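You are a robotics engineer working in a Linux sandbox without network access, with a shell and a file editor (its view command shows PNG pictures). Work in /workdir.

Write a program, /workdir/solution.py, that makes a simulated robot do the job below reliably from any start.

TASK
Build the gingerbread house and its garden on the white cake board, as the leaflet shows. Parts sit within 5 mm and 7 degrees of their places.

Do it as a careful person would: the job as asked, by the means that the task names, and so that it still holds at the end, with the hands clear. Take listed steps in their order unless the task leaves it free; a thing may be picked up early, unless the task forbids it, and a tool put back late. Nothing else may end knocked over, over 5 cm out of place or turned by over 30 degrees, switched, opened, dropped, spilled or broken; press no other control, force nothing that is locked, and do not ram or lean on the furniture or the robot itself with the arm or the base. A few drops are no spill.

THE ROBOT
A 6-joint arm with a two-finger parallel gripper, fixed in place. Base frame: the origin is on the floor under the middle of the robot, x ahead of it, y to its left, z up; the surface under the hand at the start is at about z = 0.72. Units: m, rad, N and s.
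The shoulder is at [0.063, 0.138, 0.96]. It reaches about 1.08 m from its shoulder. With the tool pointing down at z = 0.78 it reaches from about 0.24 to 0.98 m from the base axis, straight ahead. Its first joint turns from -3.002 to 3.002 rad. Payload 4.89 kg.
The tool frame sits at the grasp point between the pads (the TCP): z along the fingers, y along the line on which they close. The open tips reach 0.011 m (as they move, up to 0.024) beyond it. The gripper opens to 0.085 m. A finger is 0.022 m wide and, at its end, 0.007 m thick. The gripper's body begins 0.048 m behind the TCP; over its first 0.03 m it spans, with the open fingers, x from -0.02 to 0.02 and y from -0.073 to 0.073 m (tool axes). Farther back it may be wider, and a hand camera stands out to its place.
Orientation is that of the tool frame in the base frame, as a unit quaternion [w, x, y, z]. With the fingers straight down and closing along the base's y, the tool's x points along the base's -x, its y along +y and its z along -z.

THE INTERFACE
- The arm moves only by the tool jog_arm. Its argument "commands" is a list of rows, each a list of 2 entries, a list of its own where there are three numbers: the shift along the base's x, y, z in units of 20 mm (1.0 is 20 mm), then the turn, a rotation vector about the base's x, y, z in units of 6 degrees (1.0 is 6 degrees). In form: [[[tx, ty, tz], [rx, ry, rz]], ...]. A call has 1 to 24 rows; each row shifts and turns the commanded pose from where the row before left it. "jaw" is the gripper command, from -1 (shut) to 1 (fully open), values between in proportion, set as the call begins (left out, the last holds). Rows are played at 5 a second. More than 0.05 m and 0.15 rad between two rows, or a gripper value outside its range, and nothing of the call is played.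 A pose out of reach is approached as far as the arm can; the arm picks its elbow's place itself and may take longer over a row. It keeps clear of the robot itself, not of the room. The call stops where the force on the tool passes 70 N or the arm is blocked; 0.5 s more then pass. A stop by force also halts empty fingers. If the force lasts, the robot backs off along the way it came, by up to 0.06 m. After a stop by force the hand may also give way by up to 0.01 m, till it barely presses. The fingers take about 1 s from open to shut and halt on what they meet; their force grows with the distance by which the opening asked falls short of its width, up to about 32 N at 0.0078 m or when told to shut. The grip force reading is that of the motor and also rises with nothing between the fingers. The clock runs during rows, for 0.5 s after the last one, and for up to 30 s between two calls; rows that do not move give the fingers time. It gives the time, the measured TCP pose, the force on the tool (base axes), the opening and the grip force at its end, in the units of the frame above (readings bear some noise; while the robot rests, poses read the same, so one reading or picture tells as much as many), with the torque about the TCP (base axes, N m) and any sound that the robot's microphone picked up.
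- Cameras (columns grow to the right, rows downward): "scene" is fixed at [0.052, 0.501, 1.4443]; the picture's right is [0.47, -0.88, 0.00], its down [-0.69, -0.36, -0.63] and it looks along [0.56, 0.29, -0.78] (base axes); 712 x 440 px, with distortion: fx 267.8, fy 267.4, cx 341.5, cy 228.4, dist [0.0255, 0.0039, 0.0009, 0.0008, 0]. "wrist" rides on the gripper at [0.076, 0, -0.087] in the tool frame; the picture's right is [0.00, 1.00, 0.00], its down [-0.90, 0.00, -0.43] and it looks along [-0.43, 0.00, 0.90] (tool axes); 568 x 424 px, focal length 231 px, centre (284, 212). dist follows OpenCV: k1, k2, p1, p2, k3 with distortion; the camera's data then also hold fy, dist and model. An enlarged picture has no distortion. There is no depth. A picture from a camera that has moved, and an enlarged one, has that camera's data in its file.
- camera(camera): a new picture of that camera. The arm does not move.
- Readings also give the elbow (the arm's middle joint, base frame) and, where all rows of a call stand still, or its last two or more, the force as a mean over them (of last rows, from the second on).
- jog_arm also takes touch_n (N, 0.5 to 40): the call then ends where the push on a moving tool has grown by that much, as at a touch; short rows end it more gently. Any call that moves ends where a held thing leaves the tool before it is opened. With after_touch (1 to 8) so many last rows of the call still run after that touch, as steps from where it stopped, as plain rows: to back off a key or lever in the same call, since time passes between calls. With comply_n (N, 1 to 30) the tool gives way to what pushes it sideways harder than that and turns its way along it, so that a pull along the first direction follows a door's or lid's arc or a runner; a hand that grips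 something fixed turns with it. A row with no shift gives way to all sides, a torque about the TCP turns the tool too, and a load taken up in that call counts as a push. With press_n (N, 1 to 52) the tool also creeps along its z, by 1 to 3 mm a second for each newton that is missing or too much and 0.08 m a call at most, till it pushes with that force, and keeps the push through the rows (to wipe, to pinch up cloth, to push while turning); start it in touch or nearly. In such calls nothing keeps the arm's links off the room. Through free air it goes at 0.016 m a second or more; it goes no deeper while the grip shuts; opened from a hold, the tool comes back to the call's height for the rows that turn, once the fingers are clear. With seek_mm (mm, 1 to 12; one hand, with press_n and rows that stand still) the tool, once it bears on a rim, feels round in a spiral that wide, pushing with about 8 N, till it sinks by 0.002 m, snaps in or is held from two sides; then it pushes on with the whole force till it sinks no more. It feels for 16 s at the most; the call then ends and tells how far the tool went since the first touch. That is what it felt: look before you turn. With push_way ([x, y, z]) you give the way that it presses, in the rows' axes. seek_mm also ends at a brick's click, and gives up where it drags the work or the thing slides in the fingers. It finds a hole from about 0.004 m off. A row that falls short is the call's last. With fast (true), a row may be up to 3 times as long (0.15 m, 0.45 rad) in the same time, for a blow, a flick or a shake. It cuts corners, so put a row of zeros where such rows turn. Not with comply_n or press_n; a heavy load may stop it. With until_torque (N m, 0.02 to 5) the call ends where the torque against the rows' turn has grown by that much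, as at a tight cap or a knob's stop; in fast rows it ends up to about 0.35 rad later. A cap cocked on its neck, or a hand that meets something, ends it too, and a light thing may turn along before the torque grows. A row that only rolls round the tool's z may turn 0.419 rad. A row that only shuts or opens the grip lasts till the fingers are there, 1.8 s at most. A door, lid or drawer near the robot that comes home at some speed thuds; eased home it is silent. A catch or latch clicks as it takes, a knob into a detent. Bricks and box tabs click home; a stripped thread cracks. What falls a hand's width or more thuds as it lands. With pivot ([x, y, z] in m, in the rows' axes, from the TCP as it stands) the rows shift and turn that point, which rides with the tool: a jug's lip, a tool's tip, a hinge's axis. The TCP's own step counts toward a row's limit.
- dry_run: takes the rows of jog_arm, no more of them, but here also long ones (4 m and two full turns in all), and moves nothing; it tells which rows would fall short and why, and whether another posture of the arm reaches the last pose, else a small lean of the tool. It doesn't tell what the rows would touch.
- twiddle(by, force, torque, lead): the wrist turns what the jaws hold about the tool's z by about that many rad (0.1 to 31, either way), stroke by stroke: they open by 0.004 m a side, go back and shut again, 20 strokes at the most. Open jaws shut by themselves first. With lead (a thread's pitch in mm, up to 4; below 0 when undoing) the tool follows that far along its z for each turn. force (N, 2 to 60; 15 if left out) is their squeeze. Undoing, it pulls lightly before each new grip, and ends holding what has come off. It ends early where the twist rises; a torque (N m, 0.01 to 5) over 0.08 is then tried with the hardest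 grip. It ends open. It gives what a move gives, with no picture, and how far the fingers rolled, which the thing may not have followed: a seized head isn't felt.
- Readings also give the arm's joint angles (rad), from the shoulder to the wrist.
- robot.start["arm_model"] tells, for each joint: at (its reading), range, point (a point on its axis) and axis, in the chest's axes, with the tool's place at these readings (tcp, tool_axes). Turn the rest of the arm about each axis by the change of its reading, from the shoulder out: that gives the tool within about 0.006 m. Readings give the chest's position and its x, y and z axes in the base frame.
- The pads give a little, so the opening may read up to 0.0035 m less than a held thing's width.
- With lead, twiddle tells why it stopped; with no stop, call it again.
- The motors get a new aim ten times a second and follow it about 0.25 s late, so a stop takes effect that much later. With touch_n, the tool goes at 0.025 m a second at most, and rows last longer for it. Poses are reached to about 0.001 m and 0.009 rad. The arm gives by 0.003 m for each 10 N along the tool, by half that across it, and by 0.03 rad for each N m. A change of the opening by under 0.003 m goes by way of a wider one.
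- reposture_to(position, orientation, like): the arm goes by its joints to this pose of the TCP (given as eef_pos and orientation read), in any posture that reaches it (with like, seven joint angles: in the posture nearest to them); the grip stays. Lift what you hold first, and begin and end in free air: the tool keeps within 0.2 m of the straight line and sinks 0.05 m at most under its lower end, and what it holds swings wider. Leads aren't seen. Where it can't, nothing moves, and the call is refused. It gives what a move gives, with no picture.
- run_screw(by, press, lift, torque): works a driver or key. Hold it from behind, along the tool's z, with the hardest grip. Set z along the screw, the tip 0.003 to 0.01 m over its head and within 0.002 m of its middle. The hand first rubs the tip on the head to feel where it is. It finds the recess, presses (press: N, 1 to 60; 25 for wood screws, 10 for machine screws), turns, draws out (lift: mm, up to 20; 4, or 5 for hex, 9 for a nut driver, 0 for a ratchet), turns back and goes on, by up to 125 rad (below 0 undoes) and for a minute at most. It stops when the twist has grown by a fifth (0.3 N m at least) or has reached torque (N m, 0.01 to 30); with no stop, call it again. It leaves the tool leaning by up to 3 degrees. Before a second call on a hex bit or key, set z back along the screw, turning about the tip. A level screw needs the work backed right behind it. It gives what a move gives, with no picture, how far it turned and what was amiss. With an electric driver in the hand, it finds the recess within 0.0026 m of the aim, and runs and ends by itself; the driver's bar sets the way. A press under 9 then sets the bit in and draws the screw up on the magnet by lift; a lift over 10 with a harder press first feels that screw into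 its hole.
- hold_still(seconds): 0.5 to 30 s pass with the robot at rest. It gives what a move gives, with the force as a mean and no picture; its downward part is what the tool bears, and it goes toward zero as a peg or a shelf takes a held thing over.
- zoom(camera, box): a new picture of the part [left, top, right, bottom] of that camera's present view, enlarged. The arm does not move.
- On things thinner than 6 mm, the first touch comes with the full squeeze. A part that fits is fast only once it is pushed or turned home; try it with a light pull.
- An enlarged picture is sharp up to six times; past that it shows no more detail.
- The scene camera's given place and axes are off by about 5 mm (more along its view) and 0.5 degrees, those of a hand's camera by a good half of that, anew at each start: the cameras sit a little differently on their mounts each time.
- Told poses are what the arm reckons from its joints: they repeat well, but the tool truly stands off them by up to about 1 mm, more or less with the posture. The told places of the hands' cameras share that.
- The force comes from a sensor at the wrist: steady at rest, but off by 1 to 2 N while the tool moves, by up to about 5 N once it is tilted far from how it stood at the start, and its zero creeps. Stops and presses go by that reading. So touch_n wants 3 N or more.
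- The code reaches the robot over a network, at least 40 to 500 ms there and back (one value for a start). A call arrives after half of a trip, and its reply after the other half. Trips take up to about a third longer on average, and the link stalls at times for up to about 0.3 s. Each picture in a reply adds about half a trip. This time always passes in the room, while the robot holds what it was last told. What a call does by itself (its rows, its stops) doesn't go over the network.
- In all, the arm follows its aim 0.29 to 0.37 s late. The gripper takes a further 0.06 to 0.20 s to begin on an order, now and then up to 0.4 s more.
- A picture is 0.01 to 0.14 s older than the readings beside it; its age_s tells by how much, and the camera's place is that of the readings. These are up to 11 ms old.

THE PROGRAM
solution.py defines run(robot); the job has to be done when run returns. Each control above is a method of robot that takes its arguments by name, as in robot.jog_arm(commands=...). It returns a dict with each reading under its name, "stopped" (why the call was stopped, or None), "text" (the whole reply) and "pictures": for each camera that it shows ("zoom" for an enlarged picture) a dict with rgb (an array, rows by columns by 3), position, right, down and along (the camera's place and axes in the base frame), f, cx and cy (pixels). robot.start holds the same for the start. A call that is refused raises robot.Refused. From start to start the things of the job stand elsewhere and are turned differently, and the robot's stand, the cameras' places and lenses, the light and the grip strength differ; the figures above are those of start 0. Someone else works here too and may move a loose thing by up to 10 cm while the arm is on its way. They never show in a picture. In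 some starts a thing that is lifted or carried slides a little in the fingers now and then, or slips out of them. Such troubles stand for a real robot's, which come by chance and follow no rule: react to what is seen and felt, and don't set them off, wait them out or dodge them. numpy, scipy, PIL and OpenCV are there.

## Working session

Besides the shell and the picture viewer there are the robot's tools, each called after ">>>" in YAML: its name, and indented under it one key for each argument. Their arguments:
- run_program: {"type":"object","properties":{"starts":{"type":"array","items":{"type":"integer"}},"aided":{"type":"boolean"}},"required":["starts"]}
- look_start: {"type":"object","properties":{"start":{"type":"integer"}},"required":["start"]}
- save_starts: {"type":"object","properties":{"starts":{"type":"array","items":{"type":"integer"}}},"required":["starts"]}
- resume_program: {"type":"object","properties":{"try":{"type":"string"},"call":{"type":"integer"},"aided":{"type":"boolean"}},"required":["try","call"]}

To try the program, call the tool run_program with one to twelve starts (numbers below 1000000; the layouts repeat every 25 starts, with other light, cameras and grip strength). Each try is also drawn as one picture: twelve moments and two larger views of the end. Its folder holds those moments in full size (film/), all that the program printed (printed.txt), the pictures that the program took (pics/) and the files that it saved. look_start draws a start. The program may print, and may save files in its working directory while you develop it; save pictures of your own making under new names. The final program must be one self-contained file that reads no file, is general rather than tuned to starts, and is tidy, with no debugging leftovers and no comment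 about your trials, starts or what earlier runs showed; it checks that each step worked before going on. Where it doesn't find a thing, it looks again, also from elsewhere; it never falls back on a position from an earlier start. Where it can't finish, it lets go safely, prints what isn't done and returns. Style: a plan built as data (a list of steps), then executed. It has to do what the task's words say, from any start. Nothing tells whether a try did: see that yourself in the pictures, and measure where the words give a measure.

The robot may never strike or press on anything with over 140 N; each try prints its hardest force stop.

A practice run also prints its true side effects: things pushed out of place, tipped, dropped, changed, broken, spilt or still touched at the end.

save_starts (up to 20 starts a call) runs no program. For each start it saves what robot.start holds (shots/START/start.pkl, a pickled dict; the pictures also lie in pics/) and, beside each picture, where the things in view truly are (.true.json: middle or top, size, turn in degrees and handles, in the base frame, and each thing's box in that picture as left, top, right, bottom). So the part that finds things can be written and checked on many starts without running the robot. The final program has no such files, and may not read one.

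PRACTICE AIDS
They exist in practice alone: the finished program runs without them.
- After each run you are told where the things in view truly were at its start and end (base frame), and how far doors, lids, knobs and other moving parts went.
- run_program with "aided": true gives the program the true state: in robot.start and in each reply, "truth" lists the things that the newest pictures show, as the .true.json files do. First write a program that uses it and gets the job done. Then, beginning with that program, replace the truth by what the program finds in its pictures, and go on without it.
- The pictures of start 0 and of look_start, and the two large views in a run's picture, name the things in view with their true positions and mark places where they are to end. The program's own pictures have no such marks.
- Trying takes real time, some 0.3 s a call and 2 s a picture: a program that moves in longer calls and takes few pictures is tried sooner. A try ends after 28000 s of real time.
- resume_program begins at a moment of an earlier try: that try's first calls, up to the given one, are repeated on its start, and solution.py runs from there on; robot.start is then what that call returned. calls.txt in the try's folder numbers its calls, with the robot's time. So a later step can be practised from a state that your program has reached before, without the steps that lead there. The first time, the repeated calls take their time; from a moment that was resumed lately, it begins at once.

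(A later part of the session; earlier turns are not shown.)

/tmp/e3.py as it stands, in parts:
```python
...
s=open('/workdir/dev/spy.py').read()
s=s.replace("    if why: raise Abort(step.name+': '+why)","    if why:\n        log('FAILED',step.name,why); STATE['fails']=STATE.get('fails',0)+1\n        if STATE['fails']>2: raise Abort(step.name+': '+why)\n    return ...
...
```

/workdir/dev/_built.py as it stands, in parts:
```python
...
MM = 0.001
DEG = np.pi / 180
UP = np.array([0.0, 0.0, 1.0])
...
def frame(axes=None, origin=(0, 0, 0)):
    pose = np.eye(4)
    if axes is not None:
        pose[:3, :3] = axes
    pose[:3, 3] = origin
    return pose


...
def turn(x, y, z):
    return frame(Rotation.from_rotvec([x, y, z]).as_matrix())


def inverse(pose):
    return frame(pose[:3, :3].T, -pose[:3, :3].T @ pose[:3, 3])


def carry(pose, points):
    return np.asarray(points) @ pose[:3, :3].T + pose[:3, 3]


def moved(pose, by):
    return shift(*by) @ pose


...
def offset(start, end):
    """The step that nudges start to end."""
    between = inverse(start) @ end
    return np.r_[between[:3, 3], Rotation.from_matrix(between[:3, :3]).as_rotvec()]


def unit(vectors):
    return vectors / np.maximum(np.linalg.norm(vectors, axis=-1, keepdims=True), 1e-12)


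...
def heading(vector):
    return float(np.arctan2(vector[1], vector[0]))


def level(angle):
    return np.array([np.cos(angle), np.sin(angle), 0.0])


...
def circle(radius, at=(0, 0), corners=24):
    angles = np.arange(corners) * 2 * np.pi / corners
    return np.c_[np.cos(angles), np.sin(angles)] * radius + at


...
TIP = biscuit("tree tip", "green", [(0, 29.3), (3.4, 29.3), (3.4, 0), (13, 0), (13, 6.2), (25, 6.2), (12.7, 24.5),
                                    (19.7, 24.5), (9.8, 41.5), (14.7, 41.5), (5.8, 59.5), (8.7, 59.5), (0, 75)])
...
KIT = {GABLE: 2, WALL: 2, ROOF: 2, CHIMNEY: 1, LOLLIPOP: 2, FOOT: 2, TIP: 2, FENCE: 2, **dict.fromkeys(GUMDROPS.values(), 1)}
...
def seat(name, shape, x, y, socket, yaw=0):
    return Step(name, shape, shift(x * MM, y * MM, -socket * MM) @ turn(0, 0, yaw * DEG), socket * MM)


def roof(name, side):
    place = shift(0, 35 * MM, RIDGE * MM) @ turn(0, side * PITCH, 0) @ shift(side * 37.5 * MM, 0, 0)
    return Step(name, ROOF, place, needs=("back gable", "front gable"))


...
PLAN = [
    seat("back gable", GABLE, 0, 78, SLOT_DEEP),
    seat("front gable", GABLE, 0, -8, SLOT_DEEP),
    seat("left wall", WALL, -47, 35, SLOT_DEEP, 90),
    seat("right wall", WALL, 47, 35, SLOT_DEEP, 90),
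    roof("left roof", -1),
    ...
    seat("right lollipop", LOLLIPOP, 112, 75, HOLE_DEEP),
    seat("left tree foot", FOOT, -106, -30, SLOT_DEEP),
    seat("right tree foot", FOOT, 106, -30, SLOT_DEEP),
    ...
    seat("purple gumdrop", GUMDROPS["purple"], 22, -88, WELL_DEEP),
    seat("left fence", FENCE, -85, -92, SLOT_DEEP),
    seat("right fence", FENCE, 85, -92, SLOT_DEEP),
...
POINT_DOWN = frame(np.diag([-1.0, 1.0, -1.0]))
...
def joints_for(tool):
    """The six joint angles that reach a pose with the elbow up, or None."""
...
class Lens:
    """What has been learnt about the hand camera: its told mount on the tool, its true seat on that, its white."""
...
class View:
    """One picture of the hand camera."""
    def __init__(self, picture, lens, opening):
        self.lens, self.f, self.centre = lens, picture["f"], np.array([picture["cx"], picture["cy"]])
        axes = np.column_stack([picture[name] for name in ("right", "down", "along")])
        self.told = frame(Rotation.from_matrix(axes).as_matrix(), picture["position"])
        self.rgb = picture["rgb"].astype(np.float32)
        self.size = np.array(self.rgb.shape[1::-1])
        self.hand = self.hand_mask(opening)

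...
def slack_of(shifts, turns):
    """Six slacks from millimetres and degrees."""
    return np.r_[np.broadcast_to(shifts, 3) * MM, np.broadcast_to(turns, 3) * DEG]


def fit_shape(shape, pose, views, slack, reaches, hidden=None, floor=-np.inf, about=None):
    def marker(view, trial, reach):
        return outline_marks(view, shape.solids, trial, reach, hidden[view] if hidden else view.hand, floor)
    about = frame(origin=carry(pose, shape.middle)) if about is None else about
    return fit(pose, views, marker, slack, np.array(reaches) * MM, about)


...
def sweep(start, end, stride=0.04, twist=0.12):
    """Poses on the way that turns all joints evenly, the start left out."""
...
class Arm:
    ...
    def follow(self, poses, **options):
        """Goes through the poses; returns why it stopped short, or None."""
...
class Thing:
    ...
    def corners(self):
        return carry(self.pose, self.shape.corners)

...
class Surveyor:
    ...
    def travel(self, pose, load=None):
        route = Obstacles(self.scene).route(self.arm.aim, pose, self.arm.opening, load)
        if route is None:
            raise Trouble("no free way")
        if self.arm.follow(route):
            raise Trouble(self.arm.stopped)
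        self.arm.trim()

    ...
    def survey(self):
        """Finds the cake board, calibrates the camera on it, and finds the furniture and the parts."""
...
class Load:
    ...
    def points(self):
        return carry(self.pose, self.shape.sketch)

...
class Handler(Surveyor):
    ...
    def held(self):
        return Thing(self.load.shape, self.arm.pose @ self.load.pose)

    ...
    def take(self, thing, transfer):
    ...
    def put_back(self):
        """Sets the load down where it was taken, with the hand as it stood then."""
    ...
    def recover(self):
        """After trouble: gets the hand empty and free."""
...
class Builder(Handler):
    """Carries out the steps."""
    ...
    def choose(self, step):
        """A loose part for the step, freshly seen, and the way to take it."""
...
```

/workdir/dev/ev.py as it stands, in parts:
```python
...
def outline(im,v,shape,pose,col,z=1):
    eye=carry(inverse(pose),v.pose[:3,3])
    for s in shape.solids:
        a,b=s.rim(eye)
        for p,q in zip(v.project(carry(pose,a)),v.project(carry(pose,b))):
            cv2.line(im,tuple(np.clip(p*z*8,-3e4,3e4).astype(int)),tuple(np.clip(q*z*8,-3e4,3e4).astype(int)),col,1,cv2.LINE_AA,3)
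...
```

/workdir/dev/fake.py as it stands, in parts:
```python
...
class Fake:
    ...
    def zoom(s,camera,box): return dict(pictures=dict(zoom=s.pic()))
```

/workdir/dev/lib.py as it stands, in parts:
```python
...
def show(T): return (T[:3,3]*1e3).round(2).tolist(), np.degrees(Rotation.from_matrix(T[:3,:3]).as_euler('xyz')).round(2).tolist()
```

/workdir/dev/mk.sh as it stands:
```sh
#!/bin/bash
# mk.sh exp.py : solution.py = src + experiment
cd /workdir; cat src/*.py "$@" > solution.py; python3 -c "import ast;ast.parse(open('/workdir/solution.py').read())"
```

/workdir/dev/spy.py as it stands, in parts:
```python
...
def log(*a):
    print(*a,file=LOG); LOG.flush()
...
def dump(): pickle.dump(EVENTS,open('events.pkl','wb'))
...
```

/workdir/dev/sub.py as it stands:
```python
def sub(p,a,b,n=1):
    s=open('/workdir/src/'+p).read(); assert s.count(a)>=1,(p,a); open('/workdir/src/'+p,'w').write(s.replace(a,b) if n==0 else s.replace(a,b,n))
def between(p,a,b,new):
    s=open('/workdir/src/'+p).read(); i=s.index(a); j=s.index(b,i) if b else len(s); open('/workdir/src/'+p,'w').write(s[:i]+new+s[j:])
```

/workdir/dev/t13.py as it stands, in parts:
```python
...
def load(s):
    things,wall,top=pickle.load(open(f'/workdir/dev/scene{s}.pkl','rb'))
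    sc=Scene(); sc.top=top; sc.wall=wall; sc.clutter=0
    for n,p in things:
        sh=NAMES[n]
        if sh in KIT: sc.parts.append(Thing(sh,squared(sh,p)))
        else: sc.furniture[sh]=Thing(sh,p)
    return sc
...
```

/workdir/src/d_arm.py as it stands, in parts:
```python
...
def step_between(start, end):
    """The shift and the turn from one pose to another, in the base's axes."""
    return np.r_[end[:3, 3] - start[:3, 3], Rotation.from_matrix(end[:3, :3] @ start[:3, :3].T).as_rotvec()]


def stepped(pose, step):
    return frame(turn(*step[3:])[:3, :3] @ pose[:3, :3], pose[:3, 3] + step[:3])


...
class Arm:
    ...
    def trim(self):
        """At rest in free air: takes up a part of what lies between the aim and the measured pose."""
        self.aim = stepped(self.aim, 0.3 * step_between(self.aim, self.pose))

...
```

```bash
cd /workdir/dev; cat lib.py; cat t35.py t36.py; ls ../runs | tail -40; cat st.py
```

```text
import glob,sys,os
sys.path.insert(0,'/workdir/dev')
_src=''.join(open(p).read() for p in sorted(glob.glob('/workdir/src/*.py')))
open('/workdir/dev/_built.py','w').write(_src)
from _built import *
import vis,json,time
def overlay(view,marks_or_none,pose,solids=None,gain=1.4,z=2):
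    im=cv2.resize(np.clip(view.rgb[:,:,::-1]*gain,0,255).astype(np.uint8),None,fx=z,fy=z,interpolation=cv2.INTER_LINEAR)
    for c in cv2.findContours(view.hand,cv2.RETR_LIST,cv2.CHAIN_APPROX_NONE)[0]: cv2.polylines(im,[c*z],True,(255,128,0),1)
    for m in marks_or_none:
        u=view.project(carry(pose,m.points)); e=m.errors(pose)
        for p,w,ee in zip(u,m.weights,e):
            cv2.circle(im,(int(p[0]*z),int(p[1]*z)),1,(0,255,0) if w>0 and abs(ee)<1.2 else (0,255,255) if w>0 else (0,0,255),-1)
    return im
def show(T): return (T[:3,3]*1e3).round(2).tolist(), np.degrees(Rotation.from_matrix(T[:3,:3]).as_euler('xyz')).round(2).tolist()
"""in-hand picture with the load's outline and the board's rims, enlarged"""
from ev import *
ims=[]
for a in sys.argv[1:]:
    r,c=a.split(':'); c=int(c); E=events(r)
    e=next(e for e in E if e['kind']=='load' and e['views'][0][0]==c); b=next(e for e in E if e['kind']=='board' and e['views'][0][0]==c)
    v=view_of(r,c,lens_of(e),e['views'][0][1]); sh=NAMES[e['name']]; z=3
    im=cv2.resize(np.clip(v.rgb[:,:,::-1]*bright(v)*1.1,0,255).astype(np.uint8),None,fx=z,fy=z,interpolation=cv2.INTER_CUBIC)
    for p in v.project(carry(e['fitted'],sh.solids[0].points)): cv2.circle(im,tuple((p*z).astype(int)),2,(0,255,0),-1)
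    for rim in SLOTS+[BOARD_EDGE]:
        for p in v.project(carry(b['fitted'],along(rim,4))): cv2.circle(im,tuple(np.clip(p*z,-1e4,1e4).astype(int)),2,(0,255,255),-1)
    u=v.project(carry(e['fitted'],sh.body)); x0=int(np.clip(u[0]*z-250,0,568*z-500))
    im=im[:900,x0:x0+500].copy(); cv2.putText(im,a,(4,16),0,0.55,(0,0,0),3); cv2.putText(im,a,(4,16),0,0.55,(255,255,255),1); ims.append(im)
cv2.imwrite('/workdir/pics/m.png',np.hstack(ims))
"""crop round a world point: t36.py RUN:call:x,y,z:halfmm[:event]"""
from ev import *
ims=[]
for a in sys.argv[1:]:
    r,c,p,h=a.split(':')[:4]; c=int(c); E=events(r); e=nearest(E,c); es=[e for e in E if e['kind']=='refit' and e['views'][0][0]==c]
    v=view_of(r,c,lens_of(e)); p=np.array(eval(p))*MM; u=v.project(p); s=v.scale(p)*float(h)*MM; z=340/s
    M=np.array([[z,0,340-z*(u[0]-0.5)],[0,z,340-z*(u[1]-0.5)]])
    im=cv2.warpAffine(np.clip(v.rgb[:,:,::-1]*bright(v)*1.2,0,255).astype(np.uint8),M,(680,680),flags=cv2.INTER_CUBIC)
    if es:
        for q in v.project(carry(es[0]['fitted'],NAMES[es[0]['name']].solids[0].points)): cv2.circle(im,tuple(((q-u)*z+340).astype(int)),2,(0,255,255),-1)
    ims.append(im[::-1,::-1])
cv2.imwrite('/workdir/pics/m.png',np.hstack(ims))
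020_start250
020_start300
020_start325
020_start350
020_start400
020_start475
021_start250
021_start300
021_start400
022_start300
022_start325
022_start400
022_start500
022_start525
023_start550
023_start551
023_start552
023_start553
023_start554
023_start558
023_start559
023_start562
024_start550
025_start550
026_start550
026_start553
026_start554
026_start559
027_start575
027_start576
027_start578
027_start587
028_start600
028_start603
028_start608
028_start609
028_start614
028_start617
028_start619
028_start622
"""st.py RUNPREFIX [filter] [-a]: one line per attempt that was not smooth (-a: all)"""
import sys,glob,re
args=[a for a in sys.argv[1:] if a!='-a']; every='-a' in sys.argv
flt=args[1] if len(args)>1 else ''
for d in sorted(glob.glob(f'/workdir/runs/{args[0]}*')):
    txt=open(d+'/log.txt').read(); smooth=0; tag=d.split('start')[-1]
    for blk in txt.split('\nSTEP ')[1:]:
        L=blk.split('\n'); name,c0=re.match(r'(.*) c(\d+)',L[0]).groups()
        if not re.search(flt,name): continue
        out=[]; rough=False; n=0
        for l in L[1:]:
            m=re.search(r'lean (\d+)>(\d+)',l)
            if m: out.append('%s>%s%s'%(*m.groups(),'P' if 'PARK' in l else ''))
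            m=re.search(r'load c(\d+) share (\S+) n \d+ grip pt \[(.*?)\] turn\(tool\) \[(.*?)\]',l)
            if m and len([o for o in out if o.startswith('L')])<1:
                g=[float(x) for x in m.group(3).split(',')]; t=[float(x) for x in m.group(4).split(',')]
                out.append('L%s(%s|%s)'%(m.group(1),' '.join('%.1f'%x for x in g),m.group(4).replace(',',''))); rough|=max(map(abs,g))>2.2 or max(map(abs,t))>4
            m=re.search(r'lower c\d+ TOUCH at \[(.*?)\]',l)
            if m: out.append('@%.1f'%float(m.group(1).split(',')[2])); n+=1
            if 'TOUCHED' in l: out.append('steerT')
            m=re.search(r'(TUCK|FEEL) False h (\S+)',l)
            if m: out.append('X'+m.group(2)); rough=True
            m=re.search(r'CHECK .* (True|False) (\S+) mm (\S+) deg',l)
            if m: out.append('%s %s/%s'%(m.group(1)[0],m.group(2),m.group(3))); rough|=m.group(1)=='False'
            if 'TROUBLE' in l: out.append('TR:'+l.split('Trouble',1)[-1][:40]); rough=True
            if '!!' in l: out.append(l.strip()[:50]); rough=True
            if 'PUTBACK' in l: out.append('PB')
        if every or rough or n>1: print(tag,'c'+c0,name.replace('lollipop','lol').replace('right','R').replace('left','L').replace('tree ',''),*out)
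        else: smooth+=1
    print(tag,'smooth',smooth,*[l[:90] for l in txt.split('\n') if l.startswith(('ABORT','END','Traceback','FAILED'))])
```

```bash
cd /workdir/dev; cat ev.py; python3 st.py 028 'fence|foot' -a
```

```text
"""ev.py RUN call [call...] : overlays of the fits at those calls"""
from lib import *
import pickle,sys,glob
from PIL import Image
NAMES={s.name:s for s in list(KIT)+[BOARD,RACK,MAT,LEAFLET]}
def rundir(r): return r if os.path.isdir(r) else sorted(glob.glob(f'/workdir/runs/{r}' if '_' in r else f'/workdir/runs/*_start{r}'))[-1]
def events(r): return pickle.load(open(rundir(r)+'/events.pkl','rb'))
def scene_of(e):
    sc=Scene(); sc.top=e['top']; sc.wall=e['wall']; sc.clutter=0
    for n,p,placed in e['things']:
        sh=NAMES[n]
        if sh in KIT: sc.parts.append(Thing(sh,p,{True:'placed',False:'loose'}.get(placed,placed)))
        else: sc.furniture[sh]=Thing(sh,p)
    return sc
def lens_of(e):
    l=Lens(); l.seat,l.mount,l.white=e['seat'],e['mount'],e['white']; return l
@lru_cache(None)
def picfiles(d):
    calls=[int(l.split()[0]) for l in open(d+'/calls.txt') if l.split()[-1] in ('zoom','camera')]
    files=sorted((f for f in glob.glob(d+'/pics/*.png') if not os.path.basename(f).startswith('000_')),key=lambda f:int(os.path.basename(f).split('_')[0]))
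    if len(calls)!=len(files): print('pictures',len(files),'calls',len(calls))
    return dict(zip(calls,files))
def view_of(r,call,lens,opening=0.085):
    p=picfiles(rundir(r))[call]; d=json.load(open(p[:-4]+'.json'))
    d['rgb']=np.array(Image.open(p).convert('RGB')); v=View(d,lens,opening); v.call=call; return v
def nearest(E,call): 
    return min(E,key=lambda e:abs(e['calls']-call))
def outline(im,v,shape,pose,col,z=1):
    eye=carry(inverse(pose),v.pose[:3,3])
    for s in shape.solids:
        a,b=s.rim(eye)
        for p,q in zip(v.project(carry(pose,a)),v.project(carry(pose,b))):
            cv2.line(im,tuple(np.clip(p*z*8,-3e4,3e4).astype(int)),tuple(np.clip(q*z*8,-3e4,3e4).astype(int)),col,1,cv2.LINE_AA,3)
def bright(v): return float(np.clip(150/np.percentile(v.rgb.mean(2),75),1,3))
def picture(r,call,E=None,z=1):
    E=E or events(r); es=[e for e in E if any(c==call for c,_ in e.get('views',[]))]
    e=es[0] if es else nearest(E,call); op=dict(e.get('views',[])).get(call,0.085)
    v=view_of(r,call,lens_of(e),op); sc=scene_of(e); marks=[]; pose=np.eye(4)
    if es and 'name' in e:
        sh=NAMES[e['name']]; pose=e['fitted']; th=next((t for t in sc.parts if np.allclose(t.pose,e['prior'])),None)
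        marks=outline_marks(v,sh.solids,pose,2.5,sc.hidden(v,th) if th else v.hand,floor_under(sc,th) if th else -np.inf)
    im=overlay(v,marks,pose,gain=bright(v),z=z)
    if es and 'name' in e and len(sum([list(m.weights) for m in marks],[]))<25: outline(im,v,sh,pose,(255,0,255),z)
    cv2.putText(im,str(call),(4,16),0,0.55,(0,0,0),3); cv2.putText(im,str(call),(4,16),0,0.55,(255,255,255),1)
    return im
if __name__=='__main__':
    r=sys.argv[1]; E=events(r); ims=[picture(r,int(c),E) for c in sys.argv[2:]]
    vis.mosaic(ims,'/workdir/pics/m.png',2 if len(ims) in (2,4) else 3,True,scale=1 if len(ims)<=4 else 0.8)
600 c276 L foot 0>0 L289(-0.8 0.1 -0.0|-0.0 0.0 -0.4) @-0.0 T 0.7/0.1
600 c302 R foot 0>0 L315(-0.4 0.2 -0.0|-0.0 0.0 -0.3) @0.1 T 0.6/0.2
600 c649 L fence 0>0 L662(-0.7 0.0 -0.0|-0.0 -0.0 0.0) X13.9 @4.9 X4.9 @10.9 X10.9 @-0.2 T 0.7/0.2
600 c708 R fence 0>0 L721(-0.8 -0.0 -0.0|-0.0 -0.0 0.1) @0.1 T 0.7/0.1
600 smooth 0 END c734 t1513 real 2013
603 c274 L foot 0>0 L286(-0.7 0.0 0.0|-0.0 -0.0 0.0) @12.6 @12.5 @12.7 @0.8 T 0.4/0.2
603 c315 R foot 0>0 L328(-0.6 0.2 0.0|0.0 -0.0 -0.0) @0.1 T 0.7/0.2
603 c479 L fence 0>0 L492(-1.1 -0.1 0.0|0.0 -0.0 -0.1) @8.3 X8.3 @10.6 X10.6 @14.6 X14.6 @-0.0 T 0.6/0.3
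603 c533 R fence 0>0 L546(-0.4 -0.0 -0.0|0.0 -0.0 -0.1) @0.6 T 0.7/0.3
603 smooth 0 FAILED red gumdrop no part for it can be found and reached END c559 t1284 real 1799
608 c538 L foot 0>0 L550(-0.9 -0.2 -0.0|0.0 -0.0 0.0) @0.0 T 0.3/0.2
608 c564 R foot 0>0 L577(-0.4 -0.1 -0.0|-0.0 -0.0 -0.0) @0.5 T 0.6/0.1
608 c781 L fence 0>0 L793(-0.6 -0.1 0.0|-0.0 -0.0 0.0) X11.8 X12.5 @7.5 X7.5 @14.9 X14.9 X14.8 @10.6 X10.6 TR: its part would not go into its place PB @0.6
608 c860 L fence 0>0 L873(-1.1 -0.1 0.0|-0.0 -0.0 0.0) X11.6 @10.6 X10.6 @10.2 X10.2 X11.7 X11.5 @8.7 X8.7 TR: its part would not go into its place PB @-1.3
608 c945 L fence 1>0 L958(-0.9 -0.1 0.0|-0.0 -0.0 0.0) X12.4 X12.3 @9.7 X9.7 @9.3 X9.3 X12.4 @0.6 T 0.5/0.1
608 c1013 R fence 0>0 L1026(-0.5 -0.2 0.0|0.0 -0.0 -0.1) X12.5 X12.3 X14.6 @0.5 T 0.5/0.1
608 smooth 0 FAILED chimney its part did not come to sit right END c1066 t1970 real 2644
609 c309 L foot 0>0 L322(0.8 0.4 0.0|-0.0 -0.0 0.0) @0.6 T 0.5/0.1
609 c332 R foot 0>0 L344(0.5 0.2 0.0|0.0 -0.0 0.1) @0.4 T 0.8/0.1
609 c744 L fence 0>0 L757(0.4 0.2 0.0|0.0 0.0 0.1) @14.3 X14.3 @14.2 X14.2 X13.1 @14.8 X14.8 @14.5 X14.5 @5.2 X5.2 TR: its part would not go into its place PB @0.7
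609 c827 L fence 0>0 L841(0.2 0.2 0.0|0.0 0.0 0.1) X12.1 @17.5 X17.5 @0.9 T 0.8/0.2
609 c871 R fence 0>0 L883(0.3 0.3 0.0|-0.0 0.0 0.1) @0.9 T 0.7/0.2
609 smooth 0 FAILED yellow gumdrop no free way END c897 t1972 real 2491
614 c344 L foot 0>0 L357(-0.1 0.0 0.0|-0.0 -0.0 0.0) @0.1 T 0.5/0.3
614 c371 R foot 0>0 L384(-0.1 -0.2 0.0|0.0 -0.0 0.0) @0.1 T 0.4/0.1
614 c543 L fence 0>0 L556(-0.4 -0.1 0.0|0.0 -0.0 -0.0) @0.5 T 0.4/0.1
614 c568 R fence 0>0 L581(-0.6 -0.1 0.0|0.0 -0.0 -0.1) X11.5 @0.9 T 0.5/0.1
614 smooth 0 END c600 t1138 real 1557
617 c309 L foot 0>0 L321(-1.8 0.4 3.0|0.0 -0.0 0.1) @9.8 @9.8 @-2.6 T 0.7/0.2
617 c344 R foot 0>0 L356(-0.8 0.5 -0.0|-0.0 0.0 0.1) @0.0 T 0.7/0.1
617 c520 L fence 0>0 L532(0.2 0.5 0.0|0.0 0.0 0.2) @0.0 T 0.4/0.8
617 c548 R fence 0>0 L560(-1.4 0.5 -0.0|0.0 -0.0 0.2) @0.4 T 0.4/0.3
617 smooth 0 END c575 t1073 real 1480
619 c301 L foot 0>0 L313(-1.8 0.2 3.0|-0.0 -0.3 0.1) @9.0 @9.7 @-2.6 T 0.7/0.2
619 c336 R foot 10>10 L348(-2.7 0.2 3.9|-0.0 0.3 0.0) @7.1 @8.2 @-4.3 T 0.8/0.2
619 c726 L fence 0>0 L738(-1.0 0.1 -0.0|-0.0 -0.0 0.0) @0.7 T 0.6/0.2
619 c754 R fence 10>10 L766(-0.8 0.0 0.0|0.0 -0.0 0.1) @14.5 X14.5 @5.8 X5.8 X11.1 @13.6 X13.6 @14.0 X14.0 @8.0 X8.0 TR: its part would not go into its place PB @2.6
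619 c826 R fence 10>10 L839(-0.8 0.1 0.0|-0.0 -0.0 0.0) X11.2 @7.2 X7.2 @8.8 X8.8 @16.4 X16.4 @16.4 X16.4 @7.1 X7.1 TR: its part would not go into its place PB @12.7 @4.3
619 c911 R fence TR: its part was not where it had been
619 c923 R fence 10>10 L935(-0.9 0.0 -0.0|-0.0 -0.0 0.1) @0.2 T 0.7/0.3
619 smooth 0 FAILED red gumdrop no free way END c951 t1726 real 2371
622 c368 L foot 10>10 L380(0.8 0.8 0.0|-0.0 0.0 0.2) @0.2 T 0.5/0.3
622 c390 R foot 0>0 L402(0.6 0.1 2.7|0.0 -0.3 0.0) @9.6 @10.7 @-2.3 T 0.6/0.2
622 c575 L fence 10>10 L587(0.6 0.8 3.0|0.0 0.0 0.3) @0.4 T 0.5/0.3
622 c601 R fence 0>0 L614(0.3 0.8 0.0|0.0 0.0 0.4) @7.7 X7.7 @7.8 X7.8 @10.6 X10.6 @10.4 X10.4 X13.9 X14.1 TR: its part would not go into its place PB @-1.2
622 c680 R fence 0>0 L694(-0.0 0.8 5.7|-0.0 -0.3 0.4) @11.0 X11.0 @10.5 X10.5 @10.9 X10.9 @9.1 X9.1 @8.6 X8.6 @9.7 X9.7 TR: its part would not go into its place PB @-0.5
622 c766 R fence 0>0 L780(1.2 0.8 0.0|0.0 0.0 0.4) @8.4 X8.4 @10.1 X10.1 @15.8 X15.8 @-0.1 T 0.4/0.2
622 smooth 0 END c822 t1520 real 2196
```

```bash
cd /workdir/dev; cp -r ../src ../old/src_028; cat > exp_outline.py <<'E'

def run(robot):
    b = Builder(robot); b.survey(); arm=b.arm; out={}
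    cam=robot.start["pictures"]["scene"]; eye=np.array(cam["position"]); al=np.array(cam["along"])
    axes=np.column_stack([cam[n] for n in ("right","down","along")])
    for name in ("left fence","left tree foot","left wall","back gable","TIP"):
        try:
            step=next(s for s in PLAN if s.name==name) if name!="TIP" else seat("t",TIP,-106,-30,0)
            thing,tr=b.choose(step); b.take(thing,tr)
            b.travel(moved(arm.aim,0.1*UP),b.load.room)
            h=heading(al)-15*DEG; P=np.r_[eye[:2],1.13]+0.30*level(h)
            opts=[frame(origin=P)@turn(0,0,h+s*np.pi/2)@POINT_DOWN@turn(s*t*DEG,0,0) for s in (1,-1) for t in (30,-30)]
            opts=[o for o in opts if joints_for(o) is not None]
            pose=max(opts,key=lambda o:abs(o[:3,1]@unit(eye-P))-0.01*abs(joints_for(o)[5]))
            back=arm.aim
            arm.follow(sweep(arm.aim,pose))
            seen=(b.held.corners-eye)@axes; px=seen[:,:2]/seen[:,2:]*cam['f']+(cam['cx'],cam['cy'])
            mid=(px.min(0)+px.max(0))/2; half=np.array([712,440])/2*max((np.ptp(px,axis=0)/(712,440)).max()*1.3,1/6)
            pic=robot.zoom(camera="scene",box=np.r_[mid-half,mid+half].tolist())["pictures"]["zoom"]
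            out[step.shape.name]=(pic,b.held.pose); pickle.dump(out,open('outline.pkl','wb'))
            arm.follow(sweep(arm.aim,back)); b.put_back()
        except Exception as e:
            print(name,repr(e)); log(traceback.format_exc()); b.recover()
    dump()
E
./mk.sh dev/spy.py dev/exp_outline.py
```

```text
(no output)
```

>>> run_program:
  starts: [600]

```text
start 600: the program ran to its end; ended at 302 s after 170 calls; force stops 0; side effects: none; picture: runs/029_start600/film.png
truly, at the start (base frame, m): slotted cake board middle [0.48, 0.476, 0.729], turned -43.0 degrees; gingerbread gable middle [0.235, 0.709, 0.781], turned -45.0 degrees; gingerbread wall middle [0.172, 0.665, 0.759], turned -45.0 degrees; gingerbread roof middle [0.622, 0.259, 0.738], turned -45.0 degrees; gingerbread fence middle [0.13, 0.615, 0.751], turned -45.0 degrees; tree biscuit foot middle [0.333, 0.609, 0.762], turned -45.0 degrees; tree biscuit tip middle [0.672, 0.365, 0.766], turned -45.0 degrees; pink lollipop middle [0.837, 0.357, 0.727], turned -18.0 degrees; gingerbread gable middle [0.288, 0.762, 0.781], turned -45.0 degrees; gingerbread wall middle [0.257, 0.58, 0.759], turned -45.0 degrees; gingerbread roof middle [0.702, 0.18, 0.738], turned -45.0 degrees; gingerbread fence middle [0.208, 0.537, 0.751], turned -45.0 degrees; tree biscuit foot middle [0.387, 0.662, 0.762], turned -45.0 degrees; tree biscuit tip middle [0.73, 0.307, 0.766], turned -45.0 degrees; pink lollipop middle [0.812, 0.093, 0.727], turned -56.0 degrees; gingerbread chimney middle [0.879, 0.298, 0.741], turned 143.0 degrees
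truly, at the end (base frame, m): slotted cake board middle [0.48, 0.476, 0.729], turned -43.0 degrees; gingerbread gable middle [0.235, 0.709, 0.781], turned -45.0 degrees; gingerbread wall middle [0.173, 0.665, 0.759], turned -45.0 degrees; gingerbread roof middle [0.622, 0.259, 0.738], turned -45.0 degrees; gingerbread fence middle [0.13, 0.615, 0.751], turned -45.0 degrees; tree biscuit foot middle [0.337, 0.612, 0.762], turned -45.0 degrees; tree biscuit tip middle [0.673, 0.364, 0.766], turned -45.0 degrees; pink lollipop middle [0.837, 0.357, 0.727], turned -18.0 degrees; gingerbread gable middle [0.288, 0.762, 0.781], turned -45.0 degrees; gingerbread wall middle [0.285, 0.616, 0.737], turned -51.0 degrees; gingerbread roof middle [0.702, 0.18, 0.738], turned -45.0 degrees; gingerbread fence middle [0.214, 0.553, 0.751], turned -44.0 degrees; tree biscuit foot middle [0.387, 0.663, 0.763], turned -45.0 degrees; tree biscuit tip middle [0.73, 0.307, 0.766], turned -45.0 degrees; pink lollipop middle [0.812, 0.093, 0.727], turned -56.0 degrees; gingerbread chimney middle [0.879, 0.298, 0.741], turned 143.0 degrees
left tree foot Trouble('the fingers met something')
left wall Refused('-8.76036966501372 is not a number from 0 to 440')
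back gable Trouble('the fingers met something')
TIP Refused('-1.7825297096345594 is not a number from 0 to 440')
```

```bash
cd /workdir/dev; sed -n '/SURVEY/,$p' ../runs/029_start600/log.txt | sed -n '25,200p' | cut -c1-220 | grep -v '^  File\|^    \^\|^    [a-z]'; cat > t37.py <<'E'
from lib import *
import pickle
D=pickle.load(open(sys.argv[1]+'/outline.pkl','rb')); NAMES={s.name:s for s in KIT}; ims=[]
for n,(pic,pose) in D.items():
    sh=NAMES[n]; ax=np.column_stack([pic[k] for k in("right","down","along")]); eye=np.array(pic['position'])
    side=np.sign(carry(inverse(pose),eye)[1]); k=10
    xs=np.arange(-45,45,1/k); zs=np.arange(60,-15,-1/k); X,Z=np.meshgrid(xs,zs)
    P=carry(pose,np.stack([X,0*X+3*side,Z],-1)*MM); S=(P-eye)@ax; U=(S[...,:2]/S[...,2:]*pic['f']+(pic['cx'],pic['cy'])-0.5).astype(np.float32)
    im=cv2.remap(pic['rgb'][:,:,::-1].copy(),U[...,0],U[...,1],cv2.INTER_CUBIC); im=np.clip(im*1.5,0,255).astype(np.uint8)
    o=sh.solids[0].points.reshape(4,-1,3)[1][:,::2]/MM
    cv2.polylines(im,[np.c_[(o[:,0]+45)*k,(60-o[:,1])*k].astype(np.int32)],True,(255,255,0),1); ims.append(im)
cv2.imwrite('/workdir/pics/m.png',np.hstack(ims))
E
python3 t37.py ../runs/029_start600
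```

```text
   refit c34 fence merit 0.95 fill 1.00 n 69/69 moved [0.36, 0.13, -0.37] [-0.0, -0.0, -0.3]
   plan cpu 0.4 from [208.0, 538.0, 750.0] up 1.00 lean 0>0 cost 0.17 hold [-0.0, 0.0, 48.9] [180.0, 0.0, 0.0] 
   refit c38 fence merit 0.93 fill 1.00 n 80/82 moved [-0.08, 0.26, -0.0] [0.0, -0.0, 0.1]
      c41 t72 follow 1 {'jaw': 4.5} z 777.7 F [0.1, -0.3, 0.3] open 6.0 sq 4.4 
   PUTBACK c45
   load c47 share 0.92 n 56 grip pt [-0.26, 0.06, -0.03] turn(tool) [-0.0, -0.0, 0.1] foot(world) [-0.23, 0.14, 0.03]
   steer c48 n 1 miss [-7.24, -9.89, -6.41] yaw 0.26 F [0.6, -0.1, -0.5] TOUCHED
   FEEL False h 8.6
   refit c54 tree foot merit 0.81 fill 1.00 n 85/100 moved [0.21, 0.49, -0.23] [-0.0, 0.0, 0.0]
   plan cpu 0.4 from [334.0, 610.0, 761.0] up 1.00 lean 0>0 cost 0.18 hold [-0.0, 0.0, 61.9] [180.0, 0.0, 180.0] 
   refit c58 tree foot merit 0.92 fill 1.00 n 119/125 moved [-0.47, -0.23, -0.03] [-0.1, 0.2, 0.3]
      c60 t106 follow 11 {'touch_n': 5} z 819.5 F [0.1, -0.4, 0.5] open 12.0 sq 0.0 stopped in row 6: the force on the tool changed by as much as was asked; the commanded pos
Traceback (most recent call last):
<run_path>.Trouble: the fingers met something

   refit c64 wall merit 0.96 fill 1.00 n 89/89 moved [0.15, 0.16, 0.06] [-0.1, 0.1, -0.0]
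   plan cpu 0.4 from [258.0, 580.0, 758.0] up 1.00 lean 0>0 cost 0.12 hold [-0.0, 0.0, 62.9] [180.0, 0.0, 180.0] 
   refit c68 wall merit 0.94 fill 1.00 n 110/113 moved [-0.18, -0.36, 0.04] [-0.0, 0.0, -0.0]
      c71 t125 follow 1 {'jaw': 4.5} z 791.7 F [0.2, -0.8, 0.3] open 6.0 sq 4.6 
Traceback (most recent call last):
Refused: -8.76036966501372 is not a number from 0 to 440

   PUTBACK c75
   load c77 share 0.95 n 75 grip pt [-0.49, -0.17, -0.05] turn(tool) [-0.0, -0.0, 0.1] foot(world) [-0.23, 0.47, 0.04]
   steer c78 n 1 miss [-4.55, -11.1, -6.81] yaw 0.15 F [1.9, 2.2, 1.9] TOUCHED
   FEEL False h 7.2
   refit c84 gable merit 0.94 fill 1.00 n 74/75 moved [-0.06, 0.09, -0.33] [0.1, -0.0, 0.1]
   plan cpu 0.5 from [235.0, 709.0, 780.0] up 1.00 lean 0>0 cost 0.16 hold [-0.0, 0.0, 89.9] [180.0, 0.0, 0.0] 
   refit c88 gable merit 0.88 fill 0.98 n 82/87 moved [0.01, -0.23, -0.01] [-0.2, 0.3, 0.1]
      c90 t161 follow 13 {'touch_n': 5} z 857.7 F [0.9, 0.0, 0.9] open 12.0 sq 0.1 stopped in row 6: the force on the tool changed by as much as was asked; the commanded pos
Traceback (most recent call last):
<run_path>.Trouble: the fingers met something

   refit c94 tree tip merit 0.92 fill 1.00 n 72/74 moved [-0.49, 0.48, -0.12] [0.1, 0.1, 2.3]
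   plan cpu 0.4 from [672.0, 365.0, 766.0] up 1.00 lean 0>0 cost 0.17 hold [-0.0, 0.0, 81.9] [180.0, 0.0, 0.0] 
   refit c98 tree tip merit 0.96 fill 1.00 n 91/91 moved [0.12, 0.38, -0.01] [-0.1, 0.1, 0.1]
      c101 t182 follow 1 {'jaw': 4.5} z 809.6 F [0.4, -0.5, 0.4] open 6.5 sq 5.6 
Traceback (most recent call last):
Refused: -1.7825297096345594 is not a number from 0 to 440

   PUTBACK c106
   load c109 share 0.97 n 104 grip pt [-0.05, -0.2, -0.0] turn(tool) [0.0, -0.0, -0.2] foot(world) [-0.15, -0.17, -0.01]
   steer c113 n 4 miss [-0.2, -0.04, 0.52] yaw -8.46 F [1.2, -0.1, -0.6] 
   lower c114 free at [-0.2, 0.2, 8.9] F [0.9, -0.2, 2.0] sq 5.1
   lower c115 TOUCH at [-0.3, 0.2, 8.9] F [1.4, 0.1, 1.2] sq 4.5
   steer c117 n 1 miss [-0.24, -0.18, 0.1] yaw -8.46 F [1.0, -0.1, -0.3] 
   lower c118 TOUCH at [0.4, -0.2, 8.8] F [1.1, 0.4, 0.4] sq 5.1
   steer c121 n 2 miss [0.19, 0.03, 0.0] yaw -8.46 F [1.2, -0.3, 0.1] 
   lower c122 TOUCH at [-0.6, 0.2, 9.0] F [1.1, 0.0, 0.7] sq 4.6
   steer c126 n 3 miss [-0.06, -0.22, -0.1] yaw -8.46 F [1.0, 0.1, 0.1] 
   lower c127 TOUCH at [-0.2, 0.2, 8.9] F [1.3, 0.0, 0.1] sq 4.6
   steer c131 n 3 miss [0.22, -0.28, -0.1] yaw -8.46 F [1.2, -0.2, -0.4] 
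   lower c132 TOUCH at [0.2, -1.0, 8.9] F [1.2, -0.2, 0.7] sq 4.5
   steer c135 n 2 miss [0.28, -0.18, 0.0] yaw -8.46 F [0.8, -0.4, -0.1] 
   lower c136 TOUCH at [1.7, 0.2, 8.9] F [1.1, 0.0, 0.7] sq 4.8
   steer c140 n 3 miss [-0.05, -0.25, 0.6] yaw -8.46 F [1.2, 0.0, -0.3] 
   lower c141 TOUCH at [-1.6, -0.3, 8.9] F [1.2, -0.2, 0.9] sq 4.7
   steer c144 n 2 miss [-0.17, -0.01, -0.1] yaw -8.46 F [1.2, -0.2, -0.2] 
   lower c145 TOUCH at [0.6, 1.0, 9.2] F [1.0, -0.2, 0.1] sq 5.3
   steer c149 n 3 miss [0.12, 0.01, -0.6] yaw -8.46 F [0.9, -0.2, -0.5] 
   lower c150 TOUCH at [-0.7, -0.8, 8.9] F [1.2, -0.5, 0.1] sq 5.0
   steer c153 n 2 miss [0.11, 0.22, 0.2] yaw -8.46 F [0.7, -0.3, -0.2] 
   lower c154 TOUCH at [0.8, -0.3, 9.0] F [1.0, -0.2, 0.4] sq 4.8
   steer c156 n 1 miss [-0.23, 0.27, -0.3] yaw -8.46 F [0.9, -0.4, -0.3] 
   lower c157 TOUCH at [-1.0, 1.0, 9.2] F [0.7, -0.1, 0.8] sq 5.2
   steer c159 n 1 miss [0.29, 0.09, -0.1] yaw -8.46 F [1.0, -0.4, -0.3] 
   lower c160 TOUCH at [0.2, 1.7, 9.3] F [0.4, -0.5, 0.6] sq 5.3
   steer c162 n 1 miss [0.08, 0.19, 0.3] yaw -8.46 F [1.2, -0.2, -0.3] 
   lower c163 TOUCH at [0.1, -1.0, 8.9] F [1.3, -0.1, 0.6] sq 4.9
   FEEL False h 11.0
```

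View /workdir/pics/m.png

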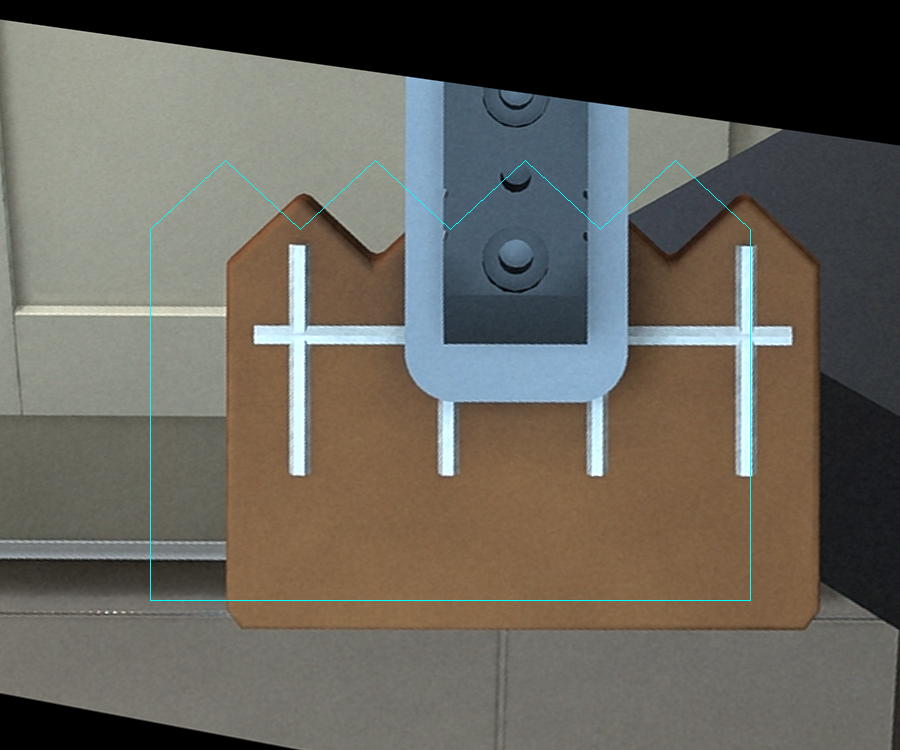

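```bash
cd /workdir/dev; cat ../runs/029_start600/pics/000_scene.json | head -c 700; echo; python3 - <<'E'
from lib import *
import pickle
D=pickle.load(open('../runs/029_start600/outline.pkl','rb'))
for n,(pic,pose) in D.items(): print(n,show(pose),pic['position'],pic['along'],pic['f'])
E
sed -n '40,50p' ../runs/029_start600/calls.txt
```

```text
{"position": [0.3995, 0.6492, 1.2836], "right": [-0.8618, 0.5073, 0.0], "down": [0.4878, 0.8286, -0.2747], "along": [-0.1394, -0.2368, -0.9615], "f": 240.1, "cx": 341.5, "cy": 228.4, "fy": 239.7, "dist": [0.0255, 0.0039, 0.0009, 0.0008, 0], "model": "radial", "age_s": 0.097}
fence ([206.13, 469.02, 1064.99], [26.48, -0.26, -45.16]) [0.3995 0.6492 1.2836] [-0.1394 -0.2368 -0.9615] 1394.7
40 70.5 s jog_arm
41 72.0 s jog_arm
42 74.4 s jog_arm
43 76.0 s jog_arm
44 78.3 s jog_arm
45 78.5 s zoom
46 81.0 s jog_arm
47 82.7 s jog_arm
48 83.0 s zoom
49 84.6 s jog_arm
50 85.8 s jog_arm
```

```bash
cd /workdir/dev; python3 - <<'E'
from sub import *
sub('/workdir/src/d_arm.py','''        """At rest in free air: takes up a part of what lies between the aim and the measured pose."""
        self.aim = stepped(self.aim, 0.3 * step_between(self.aim, self.pose))''','''        """At rest in free air: takes up a part of what lies between the aim and the measured pose; all, if it is much."""
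        gap = step_between(self.aim, self.pose)
        self.aim = stepped(self.aim, gap * (1 if np.linalg.norm(gap / slack_of(3, 1.5)) > 1 else 0.3))''')
sub('/workdir/dev/exp_outline.py','pic=robot.zoom(','mid=np.clip(mid,half+0.1,np.array([712,440])-half-0.1)\n            pic=robot.zoom(')
sub('/workdir/dev/exp_outline.py','("left fence","left tree foot","left wall","back gable","TIP")','("left tree foot","TIP","left wall","back gable")')
E
./mk.sh dev/spy.py dev/exp_outline.py
```

```text
Traceback (most recent call last):
  File "<stdin>", line 2, in <module>
  File "/workdir/dev/sub.py", line 2, in sub
    s=open('/workdir/src/'+p).read(); assert s.count(a)>=1,(p,a); open('/workdir/src/'+p,'w').write(s.replace(a,b) if n==0 else s.replace(a,b,n))
      ~~~~^^^^^^^^^^^^^^^^^^^
FileNotFoundError: [Errno 2] No such file or directory: '/workdir/src//workdir/src/d_arm.py'
```

>>> run_program:
  starts: [0]

```text
start 0: the program ran to its end; ended at 341 s after 174 calls; force stops 0; side effects: none; picture: runs/030_start0/film.png
truly, at the start (base frame, m): slotted cake board middle [0.48, 0.476, 0.729], turned -43.0 degrees; gingerbread gable middle [0.235, 0.709, 0.781], turned -45.0 degrees; gingerbread wall middle [0.172, 0.665, 0.759], turned -45.0 degrees; gingerbread roof middle [0.622, 0.259, 0.738], turned -45.0 degrees; gingerbread fence middle [0.13, 0.615, 0.751], turned -45.0 degrees; tree biscuit foot middle [0.333, 0.609, 0.762], turned -45.0 degrees; tree biscuit tip middle [0.672, 0.365, 0.766], turned -45.0 degrees; pink lollipop middle [0.837, 0.357, 0.727], turned -18.0 degrees; gingerbread gable middle [0.288, 0.762, 0.781], turned -45.0 degrees; gingerbread wall middle [0.257, 0.58, 0.759], turned -45.0 degrees; gingerbread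 roof middle [0.702, 0.18, 0.738], turned -45.0 degrees; gingerbread fence middle [0.208, 0.537, 0.751], turned -45.0 degrees; tree biscuit foot middle [0.387, 0.662, 0.762], turned -45.0 degrees; tree biscuit tip middle [0.73, 0.307, 0.766], turned -45.0 degrees; pink lollipop middle [0.812, 0.093, 0.727], turned -56.0 degrees; gingerbread chimney middle [0.879, 0.298, 0.741], turned 143.0 degrees
truly, at the end (base frame, m): slotted cake board middle [0.48, 0.476, 0.729], turned -43.0 degrees; gingerbread gable middle [0.235, 0.709, 0.781], turned -45.0 degrees; gingerbread wall middle [0.173, 0.665, 0.759], turned -45.0 degrees; gingerbread roof middle [0.622, 0.259, 0.738], turned -45.0 degrees; gingerbread fence middle [0.13, 0.615, 0.751], turned -45.0 degrees; tree biscuit foot middle [0.334, 0.61, 0.762], turned -45.0 degrees; tree biscuit tip middle [0.671, 0.365, 0.766], turned -45.0 degrees; pink lollipop middle [0.837, 0.357, 0.727], turned -18.0 degrees; gingerbread gable middle [0.288, 0.762, 0.781], turned -45.0 degrees; gingerbread wall middle [0.258, 0.58, 0.759], turned -45.0 degrees; gingerbread roof middle [0.702, 0.18, 0.738], turned -45.0 degrees; gingerbread fence middle [0.207, 0.538, 0.751], turned -45.0 degrees; tree biscuit foot middle [0.387, 0.663, 0.763], turned -45.0 degrees; tree biscuit tip middle [0.73, 0.307, 0.766], turned -45.0 degrees; pink lollipop middle [0.812, 0.093, 0.727], turned -56.0 degrees; yellow gumdrop middle [0.736, 0.051, 0.73], turned -40.0 degrees
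```

```bash
cd /workdir/dev; python3 - <<'E'
from sub import *
sub('d_arm.py','''        """At rest in free air: takes up a part of what lies between the aim and the measured pose."""
        self.aim = stepped(self.aim, 0.3 * step_between(self.aim, self.pose))''','''        """At rest in free air: takes up a part of what lies between the aim and the measured pose; all, if it is much."""
        gap = step_between(self.aim, self.pose)
        self.aim = stepped(self.aim, gap * (1 if np.linalg.norm(gap / slack_of(3, 1.5)) > 1 else 0.3))''')
E
cat > t37.py <<'E'
from lib import *
import pickle
D=pickle.load(open(sys.argv[1]+'/outline.pkl','rb')); NAMES={s.name:s for s in KIT}; ims=[]; print(list(D))
for n in sys.argv[2:]:
    pic,pose=D[n]
    sh=NAMES[n]; ax=np.column_stack([pic[k] for k in("right","down","along")]); eye=np.array(pic['position'])
    side=np.sign(carry(inverse(pose),eye)[1]); k=10 if sh.radius<0.06 else 6; W=sh.corners[:,0].max()/MM+14; H=sh.high/MM+12
    def rect(pose):
        xs=np.arange(-W,W,1/k); zs=np.arange(H,-12,-1/k); X,Z=np.meshgrid(xs,zs)
        P=carry(pose,np.stack([X,0*X+0*side,Z],-1)*MM); S=(P-eye)@ax; U=(S[...,:2]/S[...,2:]*pic['f']+(pic['cx'],pic['cy'])-0.5).astype(np.float32)
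        return cv2.remap(pic['rgb'][:,:,::-1].copy(),U[...,0],U[...,1],cv2.INTER_CUBIC)
    lens=Lens(); lens.white=np.zeros(2); v=View(pic,lens,0.085); v.hand[:]=0
    f=fit_shape(sh,pose,[v],slack_of(8,1),(10,8,5,3,1.5,0.7,0.5)); print(n,f.count,f.sought,offset(pose,f.pose)*1e3)
    im=np.clip(rect(f.pose)*1.5,0,255).astype(np.uint8)
    o=sh.solids[0].points.reshape(4,-1,3)[1][:,::2]/MM
    for p in np.c_[(o[:,0]+W)*k,(H-o[:,1])*k].astype(np.int32): cv2.circle(im,tuple(p),2,(255,255,0),-1)
    ims.append(im)
h=max(i.shape[0] for i in ims)
cv2.imwrite('/workdir/pics/m.png',np.hstack([np.pad(i,((h-i.shape[0],0),(0,0),(0,0))) for i in ims]))
E
python3 t37.py ../runs/030_start0 "tree foot" "tree tip"
```

```text
['fence', 'tree foot', 'wall', 'gable', 'tree tip']
tree foot 122 190 [ 3.38201055 -5.61730998 -0.17080748  3.33898626  5.0218247  -0.60327938]
tree tip 153 195 [-4.11745127  4.75844231 -0.41297065 -0.37005065 -6.44441196 -3.49660894]
```

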